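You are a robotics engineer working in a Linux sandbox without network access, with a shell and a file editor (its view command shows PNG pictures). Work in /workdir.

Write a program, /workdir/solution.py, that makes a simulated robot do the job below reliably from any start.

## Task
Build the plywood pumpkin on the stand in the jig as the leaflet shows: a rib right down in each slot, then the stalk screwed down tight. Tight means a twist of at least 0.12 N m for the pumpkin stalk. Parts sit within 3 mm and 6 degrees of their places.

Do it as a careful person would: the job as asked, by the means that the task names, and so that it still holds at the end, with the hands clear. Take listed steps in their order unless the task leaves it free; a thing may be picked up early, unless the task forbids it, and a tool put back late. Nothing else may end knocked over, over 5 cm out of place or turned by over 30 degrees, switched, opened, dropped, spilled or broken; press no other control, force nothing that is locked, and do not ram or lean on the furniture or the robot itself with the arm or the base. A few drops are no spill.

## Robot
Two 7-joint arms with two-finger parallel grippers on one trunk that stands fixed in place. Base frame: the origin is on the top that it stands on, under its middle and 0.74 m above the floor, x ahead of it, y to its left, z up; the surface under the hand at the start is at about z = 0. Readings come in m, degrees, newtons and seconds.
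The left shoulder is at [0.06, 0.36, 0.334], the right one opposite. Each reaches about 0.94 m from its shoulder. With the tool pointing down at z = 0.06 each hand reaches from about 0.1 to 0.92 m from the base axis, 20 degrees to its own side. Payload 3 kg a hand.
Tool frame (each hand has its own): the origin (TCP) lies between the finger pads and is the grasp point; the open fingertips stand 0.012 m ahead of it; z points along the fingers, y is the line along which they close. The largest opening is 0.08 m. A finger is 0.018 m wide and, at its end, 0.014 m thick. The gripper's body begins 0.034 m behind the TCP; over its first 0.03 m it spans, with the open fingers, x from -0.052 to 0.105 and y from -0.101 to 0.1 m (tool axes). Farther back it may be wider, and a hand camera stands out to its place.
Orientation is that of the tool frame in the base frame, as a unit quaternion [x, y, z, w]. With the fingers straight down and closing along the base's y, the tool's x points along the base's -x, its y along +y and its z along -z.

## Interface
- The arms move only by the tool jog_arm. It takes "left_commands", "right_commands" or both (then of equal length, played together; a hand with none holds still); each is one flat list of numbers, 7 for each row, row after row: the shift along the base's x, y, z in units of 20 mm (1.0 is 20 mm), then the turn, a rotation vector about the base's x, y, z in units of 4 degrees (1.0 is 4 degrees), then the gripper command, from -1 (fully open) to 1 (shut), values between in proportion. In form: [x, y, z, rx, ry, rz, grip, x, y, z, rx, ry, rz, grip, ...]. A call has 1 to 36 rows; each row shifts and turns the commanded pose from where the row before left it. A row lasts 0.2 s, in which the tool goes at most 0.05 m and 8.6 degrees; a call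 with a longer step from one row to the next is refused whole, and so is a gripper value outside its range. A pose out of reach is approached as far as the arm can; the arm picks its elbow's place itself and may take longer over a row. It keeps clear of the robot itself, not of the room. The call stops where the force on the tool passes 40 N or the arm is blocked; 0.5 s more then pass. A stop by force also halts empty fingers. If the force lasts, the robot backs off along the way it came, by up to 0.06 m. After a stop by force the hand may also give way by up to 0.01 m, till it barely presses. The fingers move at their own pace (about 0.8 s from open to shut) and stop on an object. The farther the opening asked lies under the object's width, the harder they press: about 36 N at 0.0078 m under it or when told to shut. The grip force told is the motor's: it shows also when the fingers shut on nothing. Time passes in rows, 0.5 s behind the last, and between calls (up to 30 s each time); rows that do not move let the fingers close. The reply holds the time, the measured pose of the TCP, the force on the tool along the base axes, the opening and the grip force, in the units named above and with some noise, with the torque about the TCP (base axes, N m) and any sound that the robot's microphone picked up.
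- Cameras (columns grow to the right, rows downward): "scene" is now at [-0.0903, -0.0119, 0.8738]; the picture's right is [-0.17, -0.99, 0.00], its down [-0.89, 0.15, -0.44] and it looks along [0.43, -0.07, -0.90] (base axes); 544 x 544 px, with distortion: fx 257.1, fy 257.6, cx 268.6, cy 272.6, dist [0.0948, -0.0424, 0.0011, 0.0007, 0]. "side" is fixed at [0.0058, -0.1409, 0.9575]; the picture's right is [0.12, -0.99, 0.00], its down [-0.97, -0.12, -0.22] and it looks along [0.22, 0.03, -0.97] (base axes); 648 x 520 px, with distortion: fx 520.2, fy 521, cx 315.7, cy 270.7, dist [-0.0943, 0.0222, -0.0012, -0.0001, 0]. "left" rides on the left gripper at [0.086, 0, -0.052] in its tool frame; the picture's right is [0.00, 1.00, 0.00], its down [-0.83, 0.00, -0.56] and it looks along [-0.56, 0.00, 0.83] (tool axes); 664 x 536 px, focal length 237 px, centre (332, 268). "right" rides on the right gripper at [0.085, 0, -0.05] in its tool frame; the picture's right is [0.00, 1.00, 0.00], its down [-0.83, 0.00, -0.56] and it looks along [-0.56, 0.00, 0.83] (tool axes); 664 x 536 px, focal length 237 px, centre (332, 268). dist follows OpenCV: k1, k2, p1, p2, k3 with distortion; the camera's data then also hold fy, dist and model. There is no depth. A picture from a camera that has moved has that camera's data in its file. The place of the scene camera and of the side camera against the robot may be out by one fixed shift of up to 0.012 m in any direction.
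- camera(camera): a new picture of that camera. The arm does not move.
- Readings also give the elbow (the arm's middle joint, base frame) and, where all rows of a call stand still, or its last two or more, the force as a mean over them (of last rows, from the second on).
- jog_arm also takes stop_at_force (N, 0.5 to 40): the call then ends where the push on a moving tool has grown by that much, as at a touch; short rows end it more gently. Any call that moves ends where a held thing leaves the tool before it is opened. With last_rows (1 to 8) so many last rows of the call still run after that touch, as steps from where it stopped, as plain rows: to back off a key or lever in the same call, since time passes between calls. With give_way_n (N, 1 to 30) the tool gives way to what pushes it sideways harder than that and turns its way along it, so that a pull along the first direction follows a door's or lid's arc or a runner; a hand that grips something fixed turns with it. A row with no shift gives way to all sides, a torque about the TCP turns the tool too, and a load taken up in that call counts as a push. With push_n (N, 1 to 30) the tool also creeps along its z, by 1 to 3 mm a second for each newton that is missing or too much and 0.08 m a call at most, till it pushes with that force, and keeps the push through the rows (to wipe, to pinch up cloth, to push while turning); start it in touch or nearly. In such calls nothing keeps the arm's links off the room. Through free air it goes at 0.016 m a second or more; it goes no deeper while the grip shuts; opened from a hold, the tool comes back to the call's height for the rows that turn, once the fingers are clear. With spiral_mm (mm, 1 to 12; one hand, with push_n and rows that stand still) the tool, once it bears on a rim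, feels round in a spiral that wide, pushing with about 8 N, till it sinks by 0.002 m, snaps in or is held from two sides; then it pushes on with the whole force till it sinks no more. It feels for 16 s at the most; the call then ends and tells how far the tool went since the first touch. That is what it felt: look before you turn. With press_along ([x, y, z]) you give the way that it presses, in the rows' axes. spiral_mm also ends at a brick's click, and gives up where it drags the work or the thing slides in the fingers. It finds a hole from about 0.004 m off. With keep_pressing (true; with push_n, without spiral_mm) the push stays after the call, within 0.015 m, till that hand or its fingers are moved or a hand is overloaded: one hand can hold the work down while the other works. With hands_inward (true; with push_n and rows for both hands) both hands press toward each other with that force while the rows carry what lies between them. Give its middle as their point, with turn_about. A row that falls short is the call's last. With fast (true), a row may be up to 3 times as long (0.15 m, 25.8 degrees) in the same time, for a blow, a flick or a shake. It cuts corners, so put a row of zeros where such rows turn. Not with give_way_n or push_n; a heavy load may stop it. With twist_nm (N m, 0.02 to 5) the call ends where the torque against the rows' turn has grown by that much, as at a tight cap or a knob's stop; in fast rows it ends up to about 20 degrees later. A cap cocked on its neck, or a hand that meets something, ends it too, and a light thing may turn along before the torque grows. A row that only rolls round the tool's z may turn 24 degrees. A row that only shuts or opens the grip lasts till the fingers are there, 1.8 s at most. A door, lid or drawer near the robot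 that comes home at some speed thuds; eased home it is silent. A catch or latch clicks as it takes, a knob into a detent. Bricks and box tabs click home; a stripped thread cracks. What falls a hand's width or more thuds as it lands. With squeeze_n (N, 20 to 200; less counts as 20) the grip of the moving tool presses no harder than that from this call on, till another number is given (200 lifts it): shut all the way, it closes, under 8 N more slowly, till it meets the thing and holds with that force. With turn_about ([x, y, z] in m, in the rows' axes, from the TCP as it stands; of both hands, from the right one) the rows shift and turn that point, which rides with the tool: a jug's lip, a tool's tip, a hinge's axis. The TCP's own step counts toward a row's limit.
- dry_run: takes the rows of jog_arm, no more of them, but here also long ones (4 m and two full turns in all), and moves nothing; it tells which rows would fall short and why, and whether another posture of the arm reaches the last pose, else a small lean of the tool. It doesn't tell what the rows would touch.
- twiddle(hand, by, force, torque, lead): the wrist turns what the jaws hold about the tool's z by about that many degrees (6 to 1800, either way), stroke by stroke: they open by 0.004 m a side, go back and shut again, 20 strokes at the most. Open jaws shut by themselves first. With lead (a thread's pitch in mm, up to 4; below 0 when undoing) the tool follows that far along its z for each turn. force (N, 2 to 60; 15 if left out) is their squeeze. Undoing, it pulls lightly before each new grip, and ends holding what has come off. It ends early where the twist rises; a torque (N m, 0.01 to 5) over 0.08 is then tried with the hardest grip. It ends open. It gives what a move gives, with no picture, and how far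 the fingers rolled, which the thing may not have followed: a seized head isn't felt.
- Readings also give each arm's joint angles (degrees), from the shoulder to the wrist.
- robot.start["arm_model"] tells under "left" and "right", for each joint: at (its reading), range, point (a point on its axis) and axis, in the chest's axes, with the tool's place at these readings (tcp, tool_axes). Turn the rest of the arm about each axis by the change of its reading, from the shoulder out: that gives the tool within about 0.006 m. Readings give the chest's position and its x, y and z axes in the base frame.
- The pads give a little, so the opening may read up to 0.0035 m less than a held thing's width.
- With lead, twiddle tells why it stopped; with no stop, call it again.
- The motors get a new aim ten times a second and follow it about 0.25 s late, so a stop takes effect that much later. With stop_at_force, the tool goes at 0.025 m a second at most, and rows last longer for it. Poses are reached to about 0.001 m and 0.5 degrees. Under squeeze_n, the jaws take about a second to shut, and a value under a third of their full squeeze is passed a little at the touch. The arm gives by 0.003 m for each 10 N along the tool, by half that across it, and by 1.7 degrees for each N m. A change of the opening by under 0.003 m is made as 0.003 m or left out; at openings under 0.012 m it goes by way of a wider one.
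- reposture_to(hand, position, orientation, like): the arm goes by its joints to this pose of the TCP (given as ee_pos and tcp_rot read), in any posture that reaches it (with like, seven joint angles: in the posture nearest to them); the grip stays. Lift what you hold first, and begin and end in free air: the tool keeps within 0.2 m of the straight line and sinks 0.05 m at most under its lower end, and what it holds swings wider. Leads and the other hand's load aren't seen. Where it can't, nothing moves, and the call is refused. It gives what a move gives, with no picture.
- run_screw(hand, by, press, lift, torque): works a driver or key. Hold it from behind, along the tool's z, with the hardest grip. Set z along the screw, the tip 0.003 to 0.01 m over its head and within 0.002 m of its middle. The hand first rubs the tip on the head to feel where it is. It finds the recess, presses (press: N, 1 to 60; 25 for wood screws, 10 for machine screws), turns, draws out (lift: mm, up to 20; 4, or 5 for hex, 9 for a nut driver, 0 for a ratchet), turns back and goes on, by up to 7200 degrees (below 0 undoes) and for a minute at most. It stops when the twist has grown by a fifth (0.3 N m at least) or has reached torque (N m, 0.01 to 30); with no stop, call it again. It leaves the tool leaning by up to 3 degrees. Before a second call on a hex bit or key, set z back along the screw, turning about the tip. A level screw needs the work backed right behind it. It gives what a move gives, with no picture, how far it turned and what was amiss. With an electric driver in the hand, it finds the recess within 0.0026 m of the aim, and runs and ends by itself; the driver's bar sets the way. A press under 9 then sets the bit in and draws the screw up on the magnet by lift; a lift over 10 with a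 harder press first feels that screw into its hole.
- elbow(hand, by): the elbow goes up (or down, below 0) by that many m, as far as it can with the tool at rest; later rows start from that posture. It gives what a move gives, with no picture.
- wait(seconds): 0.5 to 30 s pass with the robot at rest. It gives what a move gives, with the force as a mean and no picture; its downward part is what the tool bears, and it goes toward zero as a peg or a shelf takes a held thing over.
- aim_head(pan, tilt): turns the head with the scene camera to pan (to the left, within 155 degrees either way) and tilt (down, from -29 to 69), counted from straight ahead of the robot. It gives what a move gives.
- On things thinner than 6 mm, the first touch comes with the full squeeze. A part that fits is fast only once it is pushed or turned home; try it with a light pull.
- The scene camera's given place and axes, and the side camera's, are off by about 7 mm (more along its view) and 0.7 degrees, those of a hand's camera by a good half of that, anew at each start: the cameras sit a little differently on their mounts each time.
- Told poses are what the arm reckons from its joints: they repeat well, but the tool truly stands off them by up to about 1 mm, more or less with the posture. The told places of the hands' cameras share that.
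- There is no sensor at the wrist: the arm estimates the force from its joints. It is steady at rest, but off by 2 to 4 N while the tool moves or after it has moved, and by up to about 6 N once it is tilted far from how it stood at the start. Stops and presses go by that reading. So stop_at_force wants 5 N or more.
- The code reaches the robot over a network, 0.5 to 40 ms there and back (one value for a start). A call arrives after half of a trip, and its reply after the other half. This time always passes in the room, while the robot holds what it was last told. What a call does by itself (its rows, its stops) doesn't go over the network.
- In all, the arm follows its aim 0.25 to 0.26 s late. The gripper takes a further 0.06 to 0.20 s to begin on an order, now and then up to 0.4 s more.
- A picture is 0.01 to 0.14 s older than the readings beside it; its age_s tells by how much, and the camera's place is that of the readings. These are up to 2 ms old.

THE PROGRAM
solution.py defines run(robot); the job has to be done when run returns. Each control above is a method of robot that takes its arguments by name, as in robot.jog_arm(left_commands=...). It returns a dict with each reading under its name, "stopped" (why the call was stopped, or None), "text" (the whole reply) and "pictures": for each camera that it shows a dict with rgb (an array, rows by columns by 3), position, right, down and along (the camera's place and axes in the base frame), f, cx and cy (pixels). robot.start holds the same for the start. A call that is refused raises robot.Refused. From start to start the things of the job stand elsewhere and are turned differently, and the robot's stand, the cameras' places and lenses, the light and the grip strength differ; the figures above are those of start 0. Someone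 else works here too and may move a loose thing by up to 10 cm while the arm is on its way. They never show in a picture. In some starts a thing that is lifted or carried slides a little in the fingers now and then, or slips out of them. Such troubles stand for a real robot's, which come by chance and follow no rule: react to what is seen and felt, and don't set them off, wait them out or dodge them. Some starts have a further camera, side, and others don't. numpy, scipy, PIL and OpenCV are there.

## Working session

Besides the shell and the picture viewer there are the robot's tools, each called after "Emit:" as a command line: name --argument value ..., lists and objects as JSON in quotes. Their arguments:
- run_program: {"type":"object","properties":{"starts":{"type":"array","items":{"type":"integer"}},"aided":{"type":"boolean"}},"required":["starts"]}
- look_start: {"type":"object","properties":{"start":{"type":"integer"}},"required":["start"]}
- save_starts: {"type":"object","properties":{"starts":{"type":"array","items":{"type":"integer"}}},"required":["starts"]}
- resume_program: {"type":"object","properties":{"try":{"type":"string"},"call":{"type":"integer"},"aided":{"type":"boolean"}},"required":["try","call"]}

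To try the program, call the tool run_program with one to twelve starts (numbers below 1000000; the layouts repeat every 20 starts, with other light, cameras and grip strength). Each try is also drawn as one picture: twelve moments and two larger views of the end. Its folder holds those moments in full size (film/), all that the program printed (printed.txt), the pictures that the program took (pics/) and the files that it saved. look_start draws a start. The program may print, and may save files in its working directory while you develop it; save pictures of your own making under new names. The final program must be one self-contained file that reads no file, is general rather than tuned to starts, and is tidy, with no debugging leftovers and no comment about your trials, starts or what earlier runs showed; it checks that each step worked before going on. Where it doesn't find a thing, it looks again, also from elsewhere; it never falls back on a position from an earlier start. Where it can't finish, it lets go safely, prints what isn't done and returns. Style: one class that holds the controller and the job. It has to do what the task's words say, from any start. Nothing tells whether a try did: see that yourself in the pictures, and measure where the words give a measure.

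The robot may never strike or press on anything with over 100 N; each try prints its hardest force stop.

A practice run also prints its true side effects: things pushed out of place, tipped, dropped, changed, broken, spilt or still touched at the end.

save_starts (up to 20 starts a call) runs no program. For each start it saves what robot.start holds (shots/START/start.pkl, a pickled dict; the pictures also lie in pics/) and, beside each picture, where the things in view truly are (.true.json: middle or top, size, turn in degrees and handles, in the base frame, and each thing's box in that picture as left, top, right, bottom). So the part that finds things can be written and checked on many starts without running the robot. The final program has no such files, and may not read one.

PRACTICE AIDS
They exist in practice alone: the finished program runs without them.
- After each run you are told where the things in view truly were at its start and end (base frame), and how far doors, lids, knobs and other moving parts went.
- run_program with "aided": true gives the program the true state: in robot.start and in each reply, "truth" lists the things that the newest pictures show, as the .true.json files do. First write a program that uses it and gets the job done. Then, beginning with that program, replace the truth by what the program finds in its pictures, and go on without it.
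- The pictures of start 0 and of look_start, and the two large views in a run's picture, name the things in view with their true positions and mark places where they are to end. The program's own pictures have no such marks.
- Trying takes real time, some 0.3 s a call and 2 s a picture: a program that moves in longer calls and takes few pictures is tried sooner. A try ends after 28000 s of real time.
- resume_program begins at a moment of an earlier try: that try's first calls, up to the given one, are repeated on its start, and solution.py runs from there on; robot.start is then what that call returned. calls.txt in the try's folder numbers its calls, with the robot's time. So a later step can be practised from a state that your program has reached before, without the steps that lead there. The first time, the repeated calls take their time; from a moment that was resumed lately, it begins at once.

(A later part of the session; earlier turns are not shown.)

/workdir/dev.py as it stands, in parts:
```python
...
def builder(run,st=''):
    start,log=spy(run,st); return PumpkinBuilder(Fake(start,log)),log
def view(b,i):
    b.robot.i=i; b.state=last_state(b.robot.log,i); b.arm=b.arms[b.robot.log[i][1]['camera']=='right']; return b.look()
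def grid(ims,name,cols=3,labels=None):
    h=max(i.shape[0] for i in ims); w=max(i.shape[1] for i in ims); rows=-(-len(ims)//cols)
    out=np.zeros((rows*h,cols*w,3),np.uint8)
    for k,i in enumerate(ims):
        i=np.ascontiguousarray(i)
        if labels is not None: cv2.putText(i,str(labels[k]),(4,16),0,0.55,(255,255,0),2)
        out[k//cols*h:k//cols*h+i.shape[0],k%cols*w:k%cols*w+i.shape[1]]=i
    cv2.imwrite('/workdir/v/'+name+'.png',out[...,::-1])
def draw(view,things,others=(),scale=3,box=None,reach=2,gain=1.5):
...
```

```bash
        hover = raised(goal, 0.025) @ inverse(self.arm.held)
        down, space, load = goal @ inverse(self.arm.held), self.space(), self.load_points()
        for goals in ([hover], [shifted(hover, 0.09 * goal[:3, 0]), hover],
                      [self.lifted(self.tool(), 0.14), self.lifted(hover, 0.14), hover]):
            poses = np.array(self.path(goals, 0.008, 4))
            if (self.gap(np.vstack(apply_each(poses[2:-2] if len(poses) > 4 else poses, load)), space) > 0.004
                    and self.gap(np.vstack(apply_each(poses[::4], hand_points(NARROW))), space) > TOUCHING
                    and self.in_reach(goals + [down])):
                note('carry', len(goals))  # DEV
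                if self.move(*goals, step=0.025, step_degrees=6) or not self.holding():
                    return self.holding()
                break
        note('carry by travel')  # DEV
        return self.travel(hover, down) and self.holding()

    def rib_gap(self, goal):
        return apply(inverse(goal) @ self.tool() @ self.arm.held, TENON)[2] - TENON[2]

    def insert_rib(self, slot):
        """Lines the held rib up over the slot, pushes it down and lets go. Backs off if it has shifted or jams."""
        if not self.carry_rib(self.slot_pose(slot)):
            return
        for width in (3, 4):
            view = self.look()
            if not self.rib_stayed(view):
                break
            self.follow_stand([view], [Record(shape=RIB, pose=view.tool @ self.arm.held)])
            goal = self.slot_pose(slot)
            self.last_place = apply(goal, RIB_CENTRE)
            self.feel(*(raised(goal, height) @ inverse(self.arm.held) for height in (0.017, -0.004)), force=6, step=0.002)
            note('gap', round(self.rib_gap(goal) * 1000, 1), np.round((apply(inverse(goal) @ self.tool() @ self.arm.held, np.array([TENON, TONGUE])) - [TENON, TONGUE])[:, :2] * 1000, 1).tolist())  # DEV
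            if self.rib_gap(goal) > 0.002 and self.holding():
                self.stay(push_n=10, spiral_mm=width, press_along=[0, 0, -1])
                note('SPIRAL gap', round(self.rib_gap(goal) * 1000, 1))  # DEV
            if self.rib_gap(goal) < 0.003 or not self.holding():
                self.let_go(NARROW)
                view = self.look()
                self.follow_stand([view], [Record(shape=RIB, pose=goal)])
                self.check_rib(slot, [view])
                slot in self.seated or note('NOT SEATED', slot)  # DEV
                return
            self.move(raised(self.tool(), 0.025 - self.rib_gap(goal)), step=0.008)
        note('BACKOFF')  # DEV
        self.feel(raised(self.tool(), 0.03), force=12)
        self.rise(0.14)

    def deliver_rib(self, wanted):
        """Gets the held rib into a slot, by way of the other hand if need be; failing that, lays it down."""
        for _ in range(5):
            if not self.see_held_rib():
                break
            slot = self.slot_for_held_rib(wanted)
            if slot is not None:
                self.insert_rib(slot)
            elif not self.hand_over():
                break
        if self.holding():
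            note('LAYDOWN')  # DEV
            face = np.array([0, 1, 0])
            self.put_down(face if self.arm.held[2, 1] < 0 else -face)
        elif self.arm.held is not None:
            self.last_place = (self.tool() @ self.arm.held @ pose_of(RIB_CENTRE))[:3, 3]
            note('LOST', np.round(self.last_place, 3))  # DEV
            self.let_go(NARROW)

    def ribs_are_down(self):
        """Checks all the slots once more from several sides."""
        views = self.look_round(self.stand.pose[:3, 3], 0.22, 0.06, 3)
        self.follow_stand(views)
        return all([self.check_rib(int(slot), views) for slot in SLOT_HEADINGS])

    def set_ribs(self):
        for _ in range(24):
            if not self.empty_slots() and self.ribs_are_down():
                return
            self.deliver_rib(self.fetch_rib())
        raise Trouble('the ribs would not go into their slots')

    # ---- the stalk

    def search_stalk(self):
        """Looks for the stalk round where it was last, then round the stand and to both sides."""
        middle, self.stalk = self.stand.pose[:3, 3], None
        for place in (self.last_place, middle * [0.5, 1, 1], middle, middle + [-0.1, 0.3, 0], middle + [0, -0.28, 0]):
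            views = self.look_round(place, 0.28, 0.08, 3)
            self.stalk = find_stalk(views, place, 0.35, self.things()) if views else None
            if self.stalk:
                note('stalk at', pp(self.stalk.pose), round(self.stalk.match, 2))  # DEV
                return
        raise Trouble('the stalk was not found')

    def stalk_plans(self):
        """Ways to grip the stalk: along its axis if there is room for the hand, else as nearly so as can be."""
        pose, space = self.stalk.pose, self.space()
        pose = pose @ spin(heading(pose[2]))
        return [Record(cost=cost + hold.cost + (arm is not self.arms[0]) * 3, arm=arm, pose=pose, hold=hold)
                for arm in self.arms
                for hold, cost in zip(STALK_HOLDS, self.hold_costs(arm, pose, STALK_HOLDS, space))]

    def take_stalk(self, plan):
        """Grips the stalk, if it is still as it was seen, and lifts it."""
        before, self.stalk, self.last_place = self.stalk.pose, None, plan.pose[:3, 3]
        standing = before[2, 2] > 0.99
        seen = fit_stalk([self.look()], before, self.things(), [3, 3, 0.5] if standing else 2, 0.3 if standing else 2)
        note('stalk near', seen and (pp(seen.pose), round(seen.match, 2)))  # DEV
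        if seen and self.grip(shifted(plan.pose, (seen.pose - before)[:3, 3]), plan.hold, STALK_RIM):
            self.feel(raised(backed(self.tool(), 0.015), 0.02), force=12)

    def see_held_stalk(self):
        """Looks at the stalk in the fingers and notes how it sits there. Gives the view, or None if it is gone."""
        if not self.holding():
            return None
        view = self.look()
        expected = view.tool @ self.arm.held
        stalk = fit_stalk([view], expected, [], 1.5, 1.5, reaches=(4, 3, 2))
        if stalk is None or stalk.match < 0.65:
            guess = climb(stalk_score([view]), [expected], inverse(self.arm.held)[:3, 3], 4, [6, 6, 0])[0]
            stalk = max([stalk, fit_stalk([view], guess, [], 4, 6)], key=lambda s: s.match if s else 0)
            note('STALK SLID')  # DEV
        if stalk:
            self.arm.held = inverse(view.tool) @ stalk.pose
            note('held stalk', pp(self.arm.held), round(stalk.match, 2))  # DEV
        return view

    def stalk_in_line(self):
        """Whether the stalk lies along the fingers, so that a roll of the wrist turns it about its own axis."""
        return self.holding() and lean_of(self.arm.held) < 6 and np.linalg.norm(self.arm.held[:2, 3]) < 0.004

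    def stalk_hand(self, height, yaw):
        """The hand's pose that holds the stalk upright over the stud, with its foot at that height."""
        plumb = hand_pose(0, yaw)[:3, :3]
        rotation = Rotation.align_vectors([UP], [plumb @ self.arm.held[:3, 2]])[0].as_matrix() @ plumb
        return pose_of(apply(self.stand.pose, height * UP) - rotation @ self.arm.held[:3, 3], rotation)

    def stalk_foot(self):
        """The held stalk's foot in the stand's axes."""
        return (inverse(self.stand.pose) @ self.tool() @ self.arm.held)[:3, 3]

    def centre_stalk(self, yaw):
        """Lowers the stalk to just over the stud, correcting by eye. Tells whether it is centred there."""
        for height in (0.137, 0.131, 0.131, 0.131, None):
            view = self.see_held_stalk()
            if not self.stalk_in_line():
                return False
            self.follow_stand([view], [Record(shape=STALK, pose=view.tool @ self.arm.held)])
            foot = self.stalk_foot()
            note('foot', np.round(foot * 1000, 1))  # DEV
            if height is None or (foot[2] < 0.133 and np.linalg.norm(foot[:2]) < 0.4 * MM):
                return np.linalg.norm(foot[:2]) < 1 * MM
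            self.move(self.stalk_hand(height, yaw), step=0.008, step_degrees=3)
        return False

    def start_stalk(self):
        """Sets the held stalk on the stud and starts its thread. Tells whether it took."""
        yaw = heading(self.stand.pose[:3, 3] - self.arm.shoulder) - 45 * self.arm.side + 50
        for _ in range(4):
            turning = [self.stalk_hand(0.125, yaw - angle) for angle in (0, 60, 120)]
            if not (self.travel(self.stalk_hand(0.15, yaw), *turning) and self.centre_stalk(yaw)):
                if self.stalk_in_line():
                    continue
                return False
            self.feel(self.stalk_hand(0.119, yaw), force=5, step=0.0015)
            note('ON', np.round(self.stalk_foot() * 1000, 1))  # DEV
            for _ in range(2):
                foot = self.tool()[:3, :3] @ self.arm.held[:3, 3]
                self.play([[0, 0, 0, 0, 0, -3]] * 5, push_n=5, turn_about=foot.tolist())
                note('turned', np.round(self.stalk_foot() * 1000, 1))  # DEV
            if not self.see_held_stalk():
                return False
            note('turned, seen', np.round(self.stalk_foot() * 1000, 1))  # DEV
            if self.stalk_foot()[2] < 0.125 or not self.feel(raised(self.tool(), 0.008), force=6, step=0.002):
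                return True
        return False

    def stalk_on_stud(self):
        """How far the stalk's foot stands over the hub, seen from above. None if it is not on the stud."""
        view = self.look()
        stalk = max((fit_stalk([view], raised(self.stand.pose, (HUB_TOP + up) * MM), self.things(), [1, 1, 3], 0.5)
                     for up in (0, 6)), key=lambda s: s.match if s else 0)
        note('end stalk', stalk and (pp(inverse(self.stand.pose) @ stalk.pose), stalk.match))  # DEV
        return stalk and (inverse(self.stand.pose) @ stalk.pose)[2, 3] - HUB_TOP * MM

    def screw_stalk(self):
        """Turns the stalk down till the twist is reached, and looks that it sits on the hub."""
        for _ in range(6):
            stopped = self.call('twiddle', hand=self.arm.name, by=1800, force=15, torque=TIGHT_NM, lead=1.0)
            note('twiddle', stopped, np.round(self.stalk_foot() * 1000, 1), self.reading('torque'))  # DEV
            if stopped:
                break
        self.last_place = self.stand.pose[:3, 3]
        self.let_go(WIDE)
        standing = self.stalk_on_stud()
        self.tight = standing is not None and standing < 1.5 * MM and 'twist' in (stopped or '')

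    def set_stalk(self):
        if self.stalk:
            self.last_place = self.stalk.pose[:3, 3]
        self.use(self.arms[0])
        for _ in range(10):
            self.search_stalk()
            plan = self.go_for(self.stalk_plans())
            if plan is None:
                raise Trouble('the stalk cannot be gripped where it lies')
            self.take_stalk(plan)
            if self.see_held_stalk() and self.stalk_in_line() and self.start_stalk():
                self.screw_stalk()
                if self.tight:
                    return
            elif self.holding():
                self.put_down(UP)
            if self.arm.held is not None:
                self.last_place = self.tool()[:3, 3]
                note('LOST stalk', np.round(self.last_place, 3))  # DEV
                self.let_go(WIDE)
        raise Trouble('the stalk would not go on')

    # ---- all of it

    def leave(self):
        """Sets down whatever a hand still holds, and takes the hands away."""
        for self.arm in (self.arm, self.other_arm()):
            if self.holding():
                self.feel(raised(self.tool(), -self.tool()[2, 3]), force=5)
                self.let_go(WIDE)
            self.rest()

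    def run(self):
        try:
            self.survey()
            self.set_ribs()
            self.set_stalk()
        except (Trouble, self.robot.Refused) as trouble:
            print('Stopped:', trouble)
        self.leave()
        if len(self.seated) == len(SLOT_HEADINGS) and self.tight:
            print('Done: six ribs are down in their slots and the stalk is tight.')
        else:
            print(f'Not done: {len(SLOT_HEADINGS) - len(self.seated)} slots are without a rib;',
                  'the stalk is', 'tight.' if self.tight else 'not screwed down tight.')


def run(robot):
    PumpkinBuilder(robot).run()
E
cat >> hold.py <<'E'


def flat_in_fingers(held):
    """A rib's pose in the tool's axes, once shutting fingers have squared it up; small leans are left as they are."""
    normal = held[:3, 1] * np.sign(held[1, 1])
    if abs(held[1, 1]) > np.cos(1.5 * DEG) and abs(inverse(held)[1, 3]) < 1 * MM:
        return held
    squared = pose_of(rotation=Rotation.align_vectors([[0, 1, 0]], [normal])[0].as_matrix()) @ held
    return shifted(squared, [0, -squared[1, 3], 0])
E
cat > mk.sh <<'E'
#!/bin/sh
# mk.sh dev [extra.py] | final
cd /workdir
if [ "$1" = final ]; then cat vis.py kin.py hold.py ctl.py | grep -v '# DEV$' > solution.py; else cat vis.py kin.py hold.py ctl.py $2 foot.py > solution.py; fi
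python -c "import solution" && wc -l solution.py
E
sed -i "s#exec(open('/workdir/vis.py').read()+open('/workdir/ctl.py').read())#exec(''.join(open('/workdir/'+n+'.py').read() for n in ('vis','kin','hold','ctl')))#" dev.py
python - <<'E'
s=open('/workdir/foot.py').read()
s=s.replace("""            r = getattr(s.r, name)(**k); s.n += 1
""","""            try: r = getattr(s.r, name)(**k); s.n += 1
            except s.Refused as e: TRACE.append(f"  refused {name} {str(e)[:150]}"); raise
""").replace("""TRACE.append(f"{s.n} dry no")""","""TRACE.append(f"{s.n} dry no {r['text'][-130:]}") if 'another' not in r['text'] or len(next(iter(k.values()))) > 7 else 0""")
open('/workdir/foot.py','w').write(s)
E
time ./mk.sh dev
```

```text
315 twi t378.8 [ 364.4 -184.3  146.5] w0.0369 F[1.1, -0.7, 0.1] ['hand', 'by', 'force', 'torque', 'lead'] ['fingers rolled: 930.0', 'strokes: 6'] 
    twiddle None [  0.7  -0.5 118.7] [-0.07, -0.02, -0.1]
316 twi t403.6 [ 364.  -184.1  145.9] w0.0357 F[0.1, -0.9, 1.1] ['hand', 'by', 'force', 'torque', 'lead'] ['fingers rolled: 135.0', 'strokes: 3', 'stopped: the twist at the wrist rose to the torque asked for'] 
    twiddle the twist at the wrist rose to the torque asked for [  0.2  -0.1 118.1] [-0.04, -0.19, 0.0]
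None ['fingers rolled: 940.0', 'strokes: 6'] ['stopped', 'text', 't', 'chest position', 'chest axes', 'head pan, tilt', 'fingers rolled', 'strokes', 'truth', 'pictures']
None ['fingers rolled: 930.0', 'strokes: 6'] ['stopped', 'text', 't', 'chest position', 'chest axes', 'head pan, tilt', 'fingers rolled', 'strokes', 'truth', 'pictures']
'the twist at the wrist rose to the torque asked for' ['fingers rolled: 135.0', 'strokes: 3', 'stopped: the twist at the wrist rose to the torque asked for'] ['stopped', 'text', 't', 'chest position', 'chest axes', 'head pan, tilt', 'fingers rolled', 'strokes', 'truth', 'pictures']
1773 solution.py
real	0m0.898s
user	0m0.934s
sys	0m0.084s
```

Emit:
run_program --starts '[4]' --aided true

```text
start 4: the program ran to its end; ended at 300 s after 261 calls; force stops 0; side effects: none; picture: runs/013_start4/film.png
truly, at the start (base frame, m): pumpkin rib middle [0.3, 0.051, 0.067], turned 90.0 degrees; pumpkin rib middle [0.365, 0.051, 0.067], turned 90.0 degrees; pumpkin rib middle [0.43, 0.051, 0.067], turned 90.0 degrees; pumpkin rib middle [0.3, -0.321, 0.067], turned -90.0 degrees; pumpkin rib middle [0.365, -0.321, 0.067], turned -90.0 degrees; pumpkin rib middle [0.43, -0.321, 0.067], turned -90.0 degrees; pumpkin stalk middle [0.185, -0.217, 0.021], turned -120.0 degrees; pumpkin leaflet middle [0.571, -0.176, 0.133], turned -90.0 degrees; slotted oak stand middle [0.365, -0.135, 0.064], turned -90.0 degrees; bow-tie wedge middle [0.395, 0.2, 0.007], turned -20.0 degrees
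truly, at the end (base frame, m): pumpkin rib middle [0.365, -0.085, 0.067], turned 90.0 degrees; pumpkin rib middle [0.408, -0.11, 0.067], turned 30.0 degrees; pumpkin rib middle [0.43, 0.051, 0.067], turned 90.0 degrees; pumpkin rib middle [0.322, -0.11, 0.067], turned 150.0 degrees; pumpkin rib middle [0.408, -0.16, 0.067], turned -30.0 degrees; pumpkin rib middle [0.43, -0.321, 0.067], turned -90.0 degrees; pumpkin stalk middle [0.185, -0.217, 0.021], turned -120.0 degrees
Stopped: a rib cannot be gripped where it lies
Not done: 2 slots are without a rib; the stalk is not screwed down tight.
['BACKOFF', 'SLID tcp', 'LAYDOWN', 'FOUND [566']
```

```bash
cd /workdir
cat > tr.sh <<'E'
#!/bin/sh
# tr.sh RUNGLOB [regex]: notes and remarkable lines of a trace
f=$(ls -d /workdir/runs/$1 | tail -1)/trace.txt
awk '/^[0-9]/{n=$1} /^ /{print n, $0} /^[0-9].*(stopped|thud|dry no|reach|left the tool|force)/ && !/\[\] *(\||$)/{print}' $f | sed 's/  */ /g' | grep -E "${2:-.}" | cut -c1-${W:-170}
E
chmod +x tr.sh; ./tr.sh 013* | grep -v " stand \| grip \| pre "
```

```text
47 survey 10 [ 2.3 -4.3 -4.4] [-0.2 -0.1 0.1] [ 365. -135. 0.] [0. 0. 0.1] [0.93, 0.95, 0.94, 0.96, 0.95, 0.96, 0.96] [ 184.8 -216.7 -0.3] [-0. -0.1 -9.5]
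76 survey [-0.3 -3.2 8.4] [ 0.3 -0. -0.2] [ 365. -135.3 0. ] [ 0. 0. -0.2] 0.92
80 plan right 23.1 hold [ 49. 0. 114.] [180. 7. 180.] 0.024 lean 7 [49.7, 6.4, 2.8, 139.7, 8.2, 28.8, -44.7]
88 held [([[-0.0, -0.1, 0.0], [-0.0, -0.0, 0.0]], 0.9, 0.69), ([[-0.6, -0.1, 0.2], [-0.3, -0.0, 0.2]], 0.91, 0.92)]
88 carry by travel
94 held [([[-0.0, 0.0, 0.0], [-0.0, 0.0, 0.0]], 0.89, 0.8), ([[0.8, 0.1, 0.3], [0.2, 0.1, 0.1]], 0.85, 0.8)]
95 jogr t114.3 [ 408. -110.9 114.1] w0.0082 F[1.2, -0.3, 0.3] ['stop_at_force'] ['row 15 : the force on the tool changed by as much as was ask'] | rib [ 5 1 47] z[0.009, 
95 gap -0.3 [[0.2, -0.4], [0.2, -0.3]]
98 check 30 [ 0.5 0. -0.8] 0.9 55
103 plan right 15.6 hold [ 59. 0. 101.] [180. 0. 180.] 0.024 lean 0 [45.3, 6.5, 14.6, 140.5, -3.5, 33.3, -27.3]
111 held [([[0.0, -0.0, -0.0], [-0.0, 0.0, -0.0]], 0.92, 0.89), ([[0.1, -0.0, -0.2], [0.1, -0.0, -0.2]], 0.92, 0.89)]
111 carry 1
114 held [([[0.0, 0.1, 0.0], [0.0, -0.0, 0.0]], 0.87, 0.8), ([[0.4, 0.1, 0.0], [0.0, -0.0, -0.0]], 0.87, 0.8)]
115 jogr t136.6 [365.2 -76. 101.9] w0.0082 F[0.0, -1.2, 0.8] ['stop_at_force'] ['row 15 : the force on the tool changed by as much as was ask'] | rib [ 9 0 35] z[0.009, 0
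115 gap -0.2 [[0.3, -0.3], [-0.0, 0.0]]
118 check 90 [0.2 0. 0.2] 0.83 60
126 plan left 28.9 hold [ 59. 0. 101.] [180. 0. 180.] 0.024 lean 0 [54.9, 45.6, 21.3, 79.5, -17.7, 58.2, -10.0]
134 held [([[-0.0, -0.1, 0.0], [-0.0, 0.0, 0.0]], 0.94, 0.89), ([[-0.2, -0.1, 0.1], [-0.1, 0.0, 0.1]], 0.94, 0.89)]
134 carry 1
137 held [([[0.0, 0.2, 0.0], [0.0, 0.1, 0.0]], 0.12, 0.0), ([[0.1, -1.2, -0.0], [0.1, -0.8, -0.0]], 0.34, 0.2)]
137 BACKOFF
140 held [([[-0.0, -0.0, -0.0], [-0.0, 0.1, -0.0]], 0.22, 0.44), ([[-0.1, -0.8, -0.2], [-0.1, -0.8, -0.2]], 0.41, 0.44)]
140 SLID tcp [79. 1. 54.6] [-9.6 -1.5 33.2] [-0.8 -9.7 -0.4] 0.49 0.67
140 LAYDOWN
145 put down [593.5 124. -11.3] [-31.3 -8.2 64.6] lean 30 20.7
146 jogl t179.6 [597.4 201.3 40.8] w0.0 F[1.0, 1.2, 1.6] ['stop_at_force'] ['row 10 : the held thing left the tool; the commanded pose is'] | rib [-15 21 31] z[0.0, 0.008
166 check 150 [-0.3 -0.4 0.4] 0.12 226
166 check 330 [-0.1 -0. 0.1] 0.28 174
166 check 270 [-0. 0. 0.1] 0.4 52
166 check 210 [-0.1 0. -0.9] 0.1 72
166 spot [0.611 0.212 0.015] ('[566.7 141.4 3.4] [-89.8 -0.1 10.8]', 0.85)
178 FOUND [566.4 141.5 3.8] [-90.1 -0.3 10.7] [0.61 0.222 0.004] 0.93 0.99
178 loose plans 14 [17.4 18.3 19.3 19.8]
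182 plan left 17.4 hold [72. -9. 57.5] [ 90. 78. 180.] 0.044 lean 0 [30.4, 31.5, -15.0, 119.2, 14.7, 30.5, 93.9]
189 edge held ('[ 3.8 -0. -4.2] [ 0.1 -3.2 0.5]', 0.81)
196 edge held ('[0.1 0.2 0. ] [ 0. -0.1 -0. ]', 0.83)
196 meet left [384.9 66. 201.5] [-45.9 -9.7 155.4] 18.2 taker [ 49. 0. 114.] [180. -14. 180.]
198 repr t230.4 [ 399. -379.9 606.1] w0.0241 F[0.8, 0.2, -0.9] ['hand', 'position', 'like', 'orientation'] ['the right forearm leant on something, up to 135 N', 'hardest 
199 repr t232.3 [ 407.1 -371.8 593.7] w0.0241 F[-0.4, -1.2, -0.2] ['hand', 'position', 'like', 'orientation'] ['the right forearm leant on something, up to 63 N', 'hardes
200 repr t234.5 [314.3 -88.4 467.4] w0.0241 F[0.6, -1.1, 0.1] ['hand', 'position', 'like', 'orientation'] ['the right forearm leant on something, up to 31 N', 'hardest pr
209 edge held ('[-0.1 0. 0.1] [ 0. 0.1 -0. ]', 0.79)
209 meet left [439.5 98.6 201.3] [ -45.8 -9.4 -169.8] 18.6 taker [ 49. 0. 114.] [180. -14. 180.]
216 jogr t249.3 [419.1 7.9 292.1] w0.0241 F[0.4, -0.9, 0.0] ['stop_at_force'] ['hardest press of base, trunk or arm so far: 64 N', 'stops so far: 4'] | rib [-12 0 51] z[0
217 jogr t250.4 [419.1 11.9 287.2] w0.0241 F[0.1, -0.9, 1.0] ['stop_at_force'] ['hardest press of base, trunk or arm so far: 64 N', 'stops so far: 4'] | rib [-12 -1 45] z
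224 held [([[-0.0, 0.3, -0.0], [-0.0, 0.5, -0.0]], 0.82, 0.89), ([[-0.4, 0.3, -0.5], [-0.0, 0.5, -0.4]], 0.86, 0.89)]
224 carry 2
227 held [([[-0.0, -0.0, 0.0], [-0.0, -0.0, 0.0]], 0.86, 0.6), ([[-0.3, -0.0, 0.3], [-0.4, -0.0, 0.2]], 0.88, 0.8)]
228 jogr t265.1 [ 322.2 -110.8 113.2] w0.0082 F[0.7, -1.3, 0.8] ['stop_at_force'] ['hardest press of base, trunk or arm so far: 64 N', 'stops so far: 4', 'row 16 : the fo
228 gap -0.9 [[0.2, 0.1], [0.2, 0.4]]
231 check 150 [0.2 0. 0.4] 0.83 61
239 plan left 23.9 hold [ 49. 0. 114.] [180. 7. 180.] 0.024 lean 7 [47.5, 43.1, 22.5, 84.4, -16.0, 49.5, -16.6]
242 jogl t281.6 [ 364.8 -319.2 118.3] w0.0235 F[1.4, 0.4, 0.6] ['stop_at_force'] ['hardest press of base, trunk or arm so far: 64 N', 'stops so far: 4'] | rib [ 4 0 51] z
243 jogl t282.8 [ 365.8 -319.7 113.9] w0.0235 F[1.2, 0.4, 0.2] ['stop_at_force'] ['hardest press of base, trunk or arm so far: 64 N', 'stops so far: 4'] | rib [ 4 -1 47] 
247 held [([[-0.0, 0.1, 0.0], [-0.0, 0.0, 0.0]], 0.89, 0.47), ([[-1.4, 0.1, 0.6], [-0.9, 0.1, 0.7]], 0.95, 0.94)]
247 carry 1
250 held [([[0.0, 0.2, 0.0], [0.0, 0.0, 0.0]], 0.9, 0.89), ([[0.7, 0.2, -0.1], [0.4, -0.0, -0.2]], 0.91, 0.89)]
251 jogl t291.7 [ 408. -159.4 113.9] w0.0082 F[1.4, 0.8, 0.6] ['stop_at_force'] ['hardest press of base, trunk or arm so far: 64 N', 'stops so far: 4', 'row 16 : the forc
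251 gap 0.8 [[0.1, 0.4], [0.3, 0.5]]
254 check 330 [ 0.3 -0. -0. ] 0.88 57
```

```bash
cd /workdir && cat > t19.py <<'E'
from dev import *
b,L=builder('013','start4')
for i in (198,199,200):
    n,k,r=L[i]; print(i,np.round(k['like']),np.round(k['position'],2),'->',r['right_joint angles'],r['right_elbow'],[l for l in r['text'].split('\n') if not l.startswith(('left','right_','t:','chest','head','truth'))])
print(L[196-1][2]['right_joint angles'] if 'right_joint angles' in L[195][2] else L[194][2]['right_joint angles'])
print(L[197][2]['text'][:300])
ims=[draw(view(b,i),[],box=(130,120,530,445),scale=1.3) for i in (134,137,140)]
grid(ims,'a',3)
E
python t19.py; sed -n '/^133 /,/^147 /p' runs/013_start4/trace.txt | grep '^[0-9]' | cut -c1-250
```

```text
198 [ 19. -19.  20. 162. -62. -19. -37.] [ 0.27 -0.07  0.38] -> [17.2, -43.4, -8.3, 120.0, -16.1, 90.5, -24.6] [-0.087, -0.418, 0.62] ['the right forearm leant on something, up to 135 N', 'hardest press of base, trunk or arm so far: 64 N', 'stops so far: 1', 'stopped (right hand): the arm was blocked (forearm on something outside); the commanded pose is now the measured one']
199 [ 51. -19.   0. 169. -11. -14. -82.] [ 0.27 -0.07  0.38] -> [16.8, -44.2, -7.4, 123.3, -16.4, 86.1, -28.4] [-0.091, -0.417, 0.6181] ['the right forearm leant on something, up to 63 N', 'hardest press of base, trunk or arm so far: 64 N', 'stops so far: 2', 'stopped (right hand): the arm was blocked (forearm on something outside); the commanded pose is now the measured one']
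200 [  95.  -20.  -25.  161.   64.  -19. -147.] [ 0.27 -0.07  0.38] -> [29.3, -55.1, 13.1, 154.0, 22.5, 49.5, -85.7] [-0.1352, -0.4479, 0.581] ['the right forearm leant on something, up to 31 N', 'hardest press of base, trunk or arm so far: 64 N', 'stops so far: 3', 'stopped (right hand): the arm was blocked (forearm on something outside); the commanded pose is now the measured one']
133 jogl t157.9 [ 301.2 -329.9  125.6] w0.0082 F[1.0, 1.4, -1.5] [] [] | rib [10  0 34] z[0.035, 0.15] y-90.0 t0
134 cam
136 jogl t162.9 [ 313.  -104.9  126. ] w0.0082 F[0.3, 0.9, -0.9] [] [] | rib [-15   0  51] z[0.007, 0.144] y150.0 t27
137 cam
138 jogl t164.9 [ 313.  -105.1  156.1] w0.0082 F[0.2, 0.5, -1.7] ['stop_at_force'] [] | rib [-15  -1  50] z[0.037, 0.174] y150.0 t27
139 jogl t166.0 [ 313.5 -104.7  230. ] w0.0082 F[1.1, 0.0, -0.3] [] [] | rib [-16  -1  51] z[0.111, 0.248] y150.0 t27
140 cam
142 jogl t170.2 [ 313.6 -104.5  236.5] w0.0082 F[1.4, 2.4, -0.1] [] [] | rib [-16   0  50] z[0.117, 0.254] y150.0 t27
143 repl t175.3 [598.4 201.6 230.8] w0.0082 F[1.7, 1.2, 0.6] ['hand', 'position', 'like', 'orientation'] [] | rib [-14   1  51] z[0.125, 0.248] y45.0 t40
145 jogl t177.0 [597.5 200.2  60.9] w0.0095 F[1.1, 2.0, 2.4] [] [] | rib [-10 -18  45] z[-0.015, 0.077] y39.0 t63
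146 jogl t179.6 [597.4 201.3  40.8] w0.0 F[1.0, 1.2, 1.6] ['stop_at_force'] ['row 10 : the held thing left the tool; the commanded pose is'] | rib [-15  21  31] z[0.0, 0.008] y11.0 t90
147 jogl t180.7 [597.4 201.3  40.8] w0.0442 F[1.0, 1.2, 1.6] [] [] Traceback (most recent call last):
  File "/workdir/t19.py", line 5, in <module>
    print(L[196-1][2]['right_joint angles'] if 'right_joint angles' in L[195][2] else L[194][2]['right_joint angles'])
                                                                                      ~~~~~~~~~^^^^^^^^^^^^^^^^^^^^^^
KeyError: 'right_joint angles'
```

View /workdir/v/a.png

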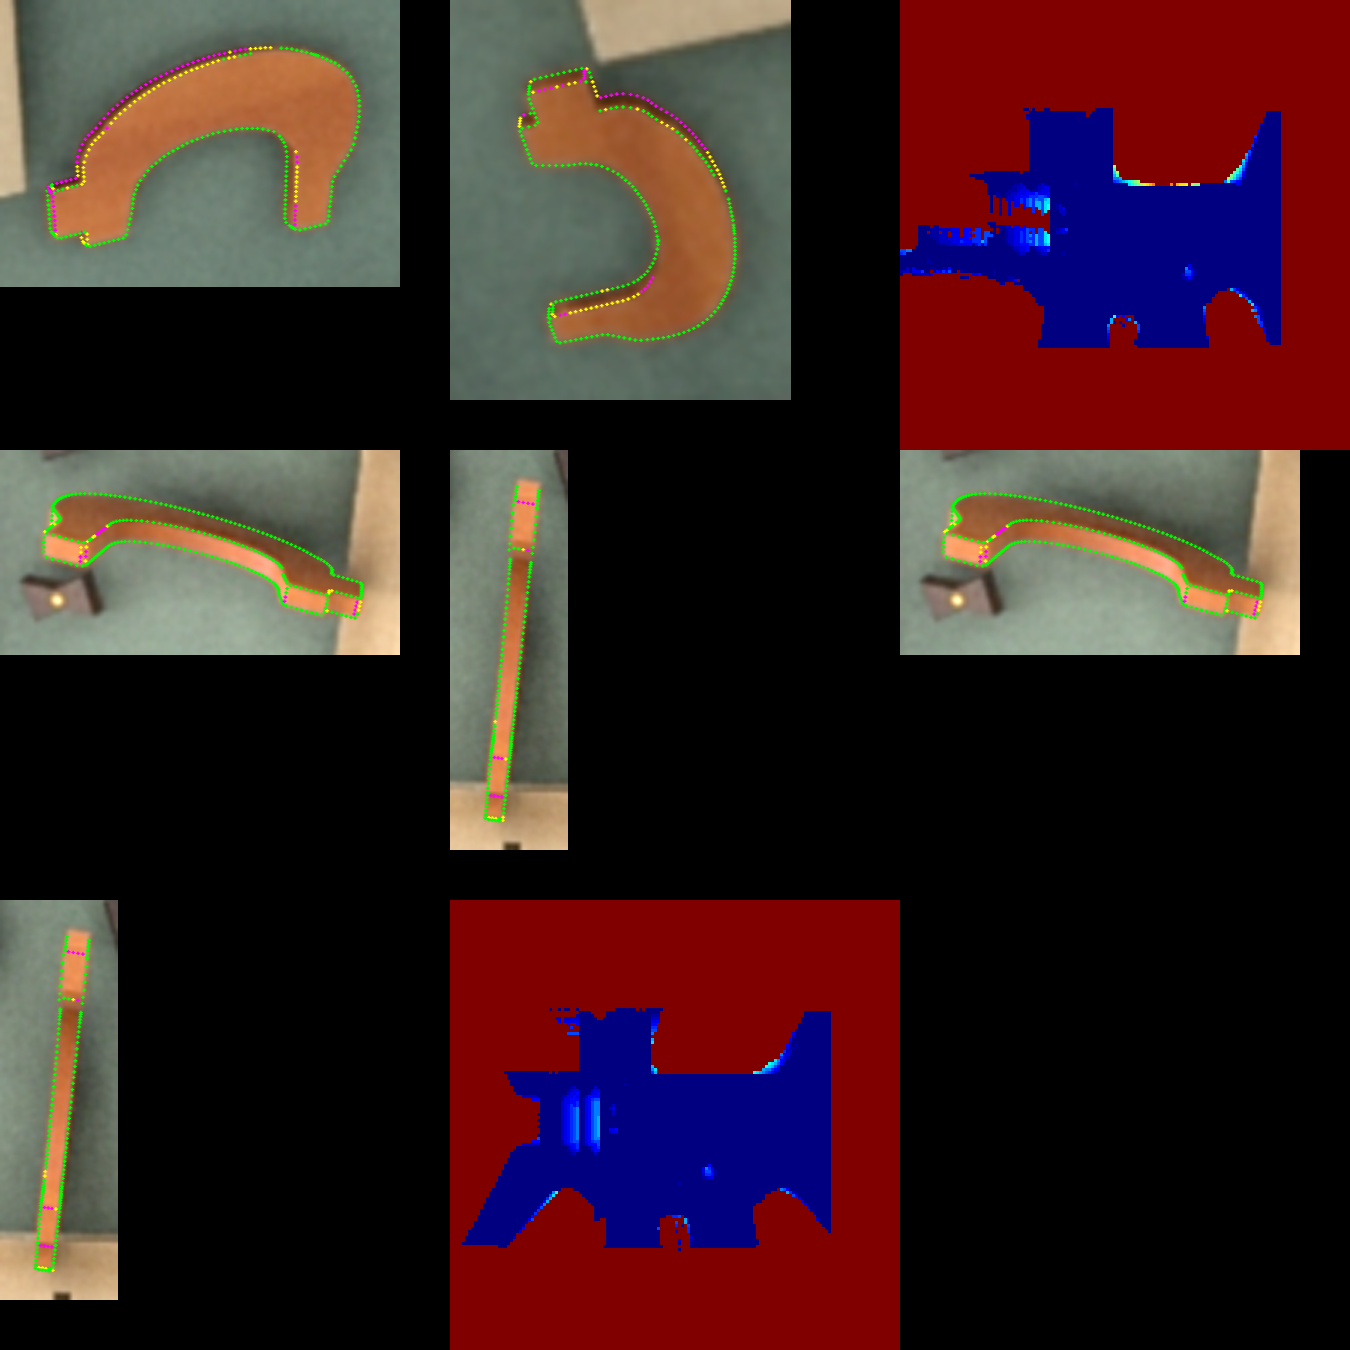

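```bash
cd /workdir && wc -l vis.py kin.py hold.py ctl.py foot.py dev.py && cat mk.sh
```

```text
  737 vis.py
   68 kin.py
  119 hold.py
  807 ctl.py
   42 foot.py
   65 dev.py
 1838 total
#!/bin/sh
# mk.sh dev [extra.py] | final
cd /workdir
if [ "$1" = final ]; then cat vis.py kin.py hold.py ctl.py | grep -v '# DEV$' > solution.py; else cat vis.py kin.py hold.py ctl.py $2 foot.py > solution.py; fi
python -c "import solution" && wc -l solution.py
```

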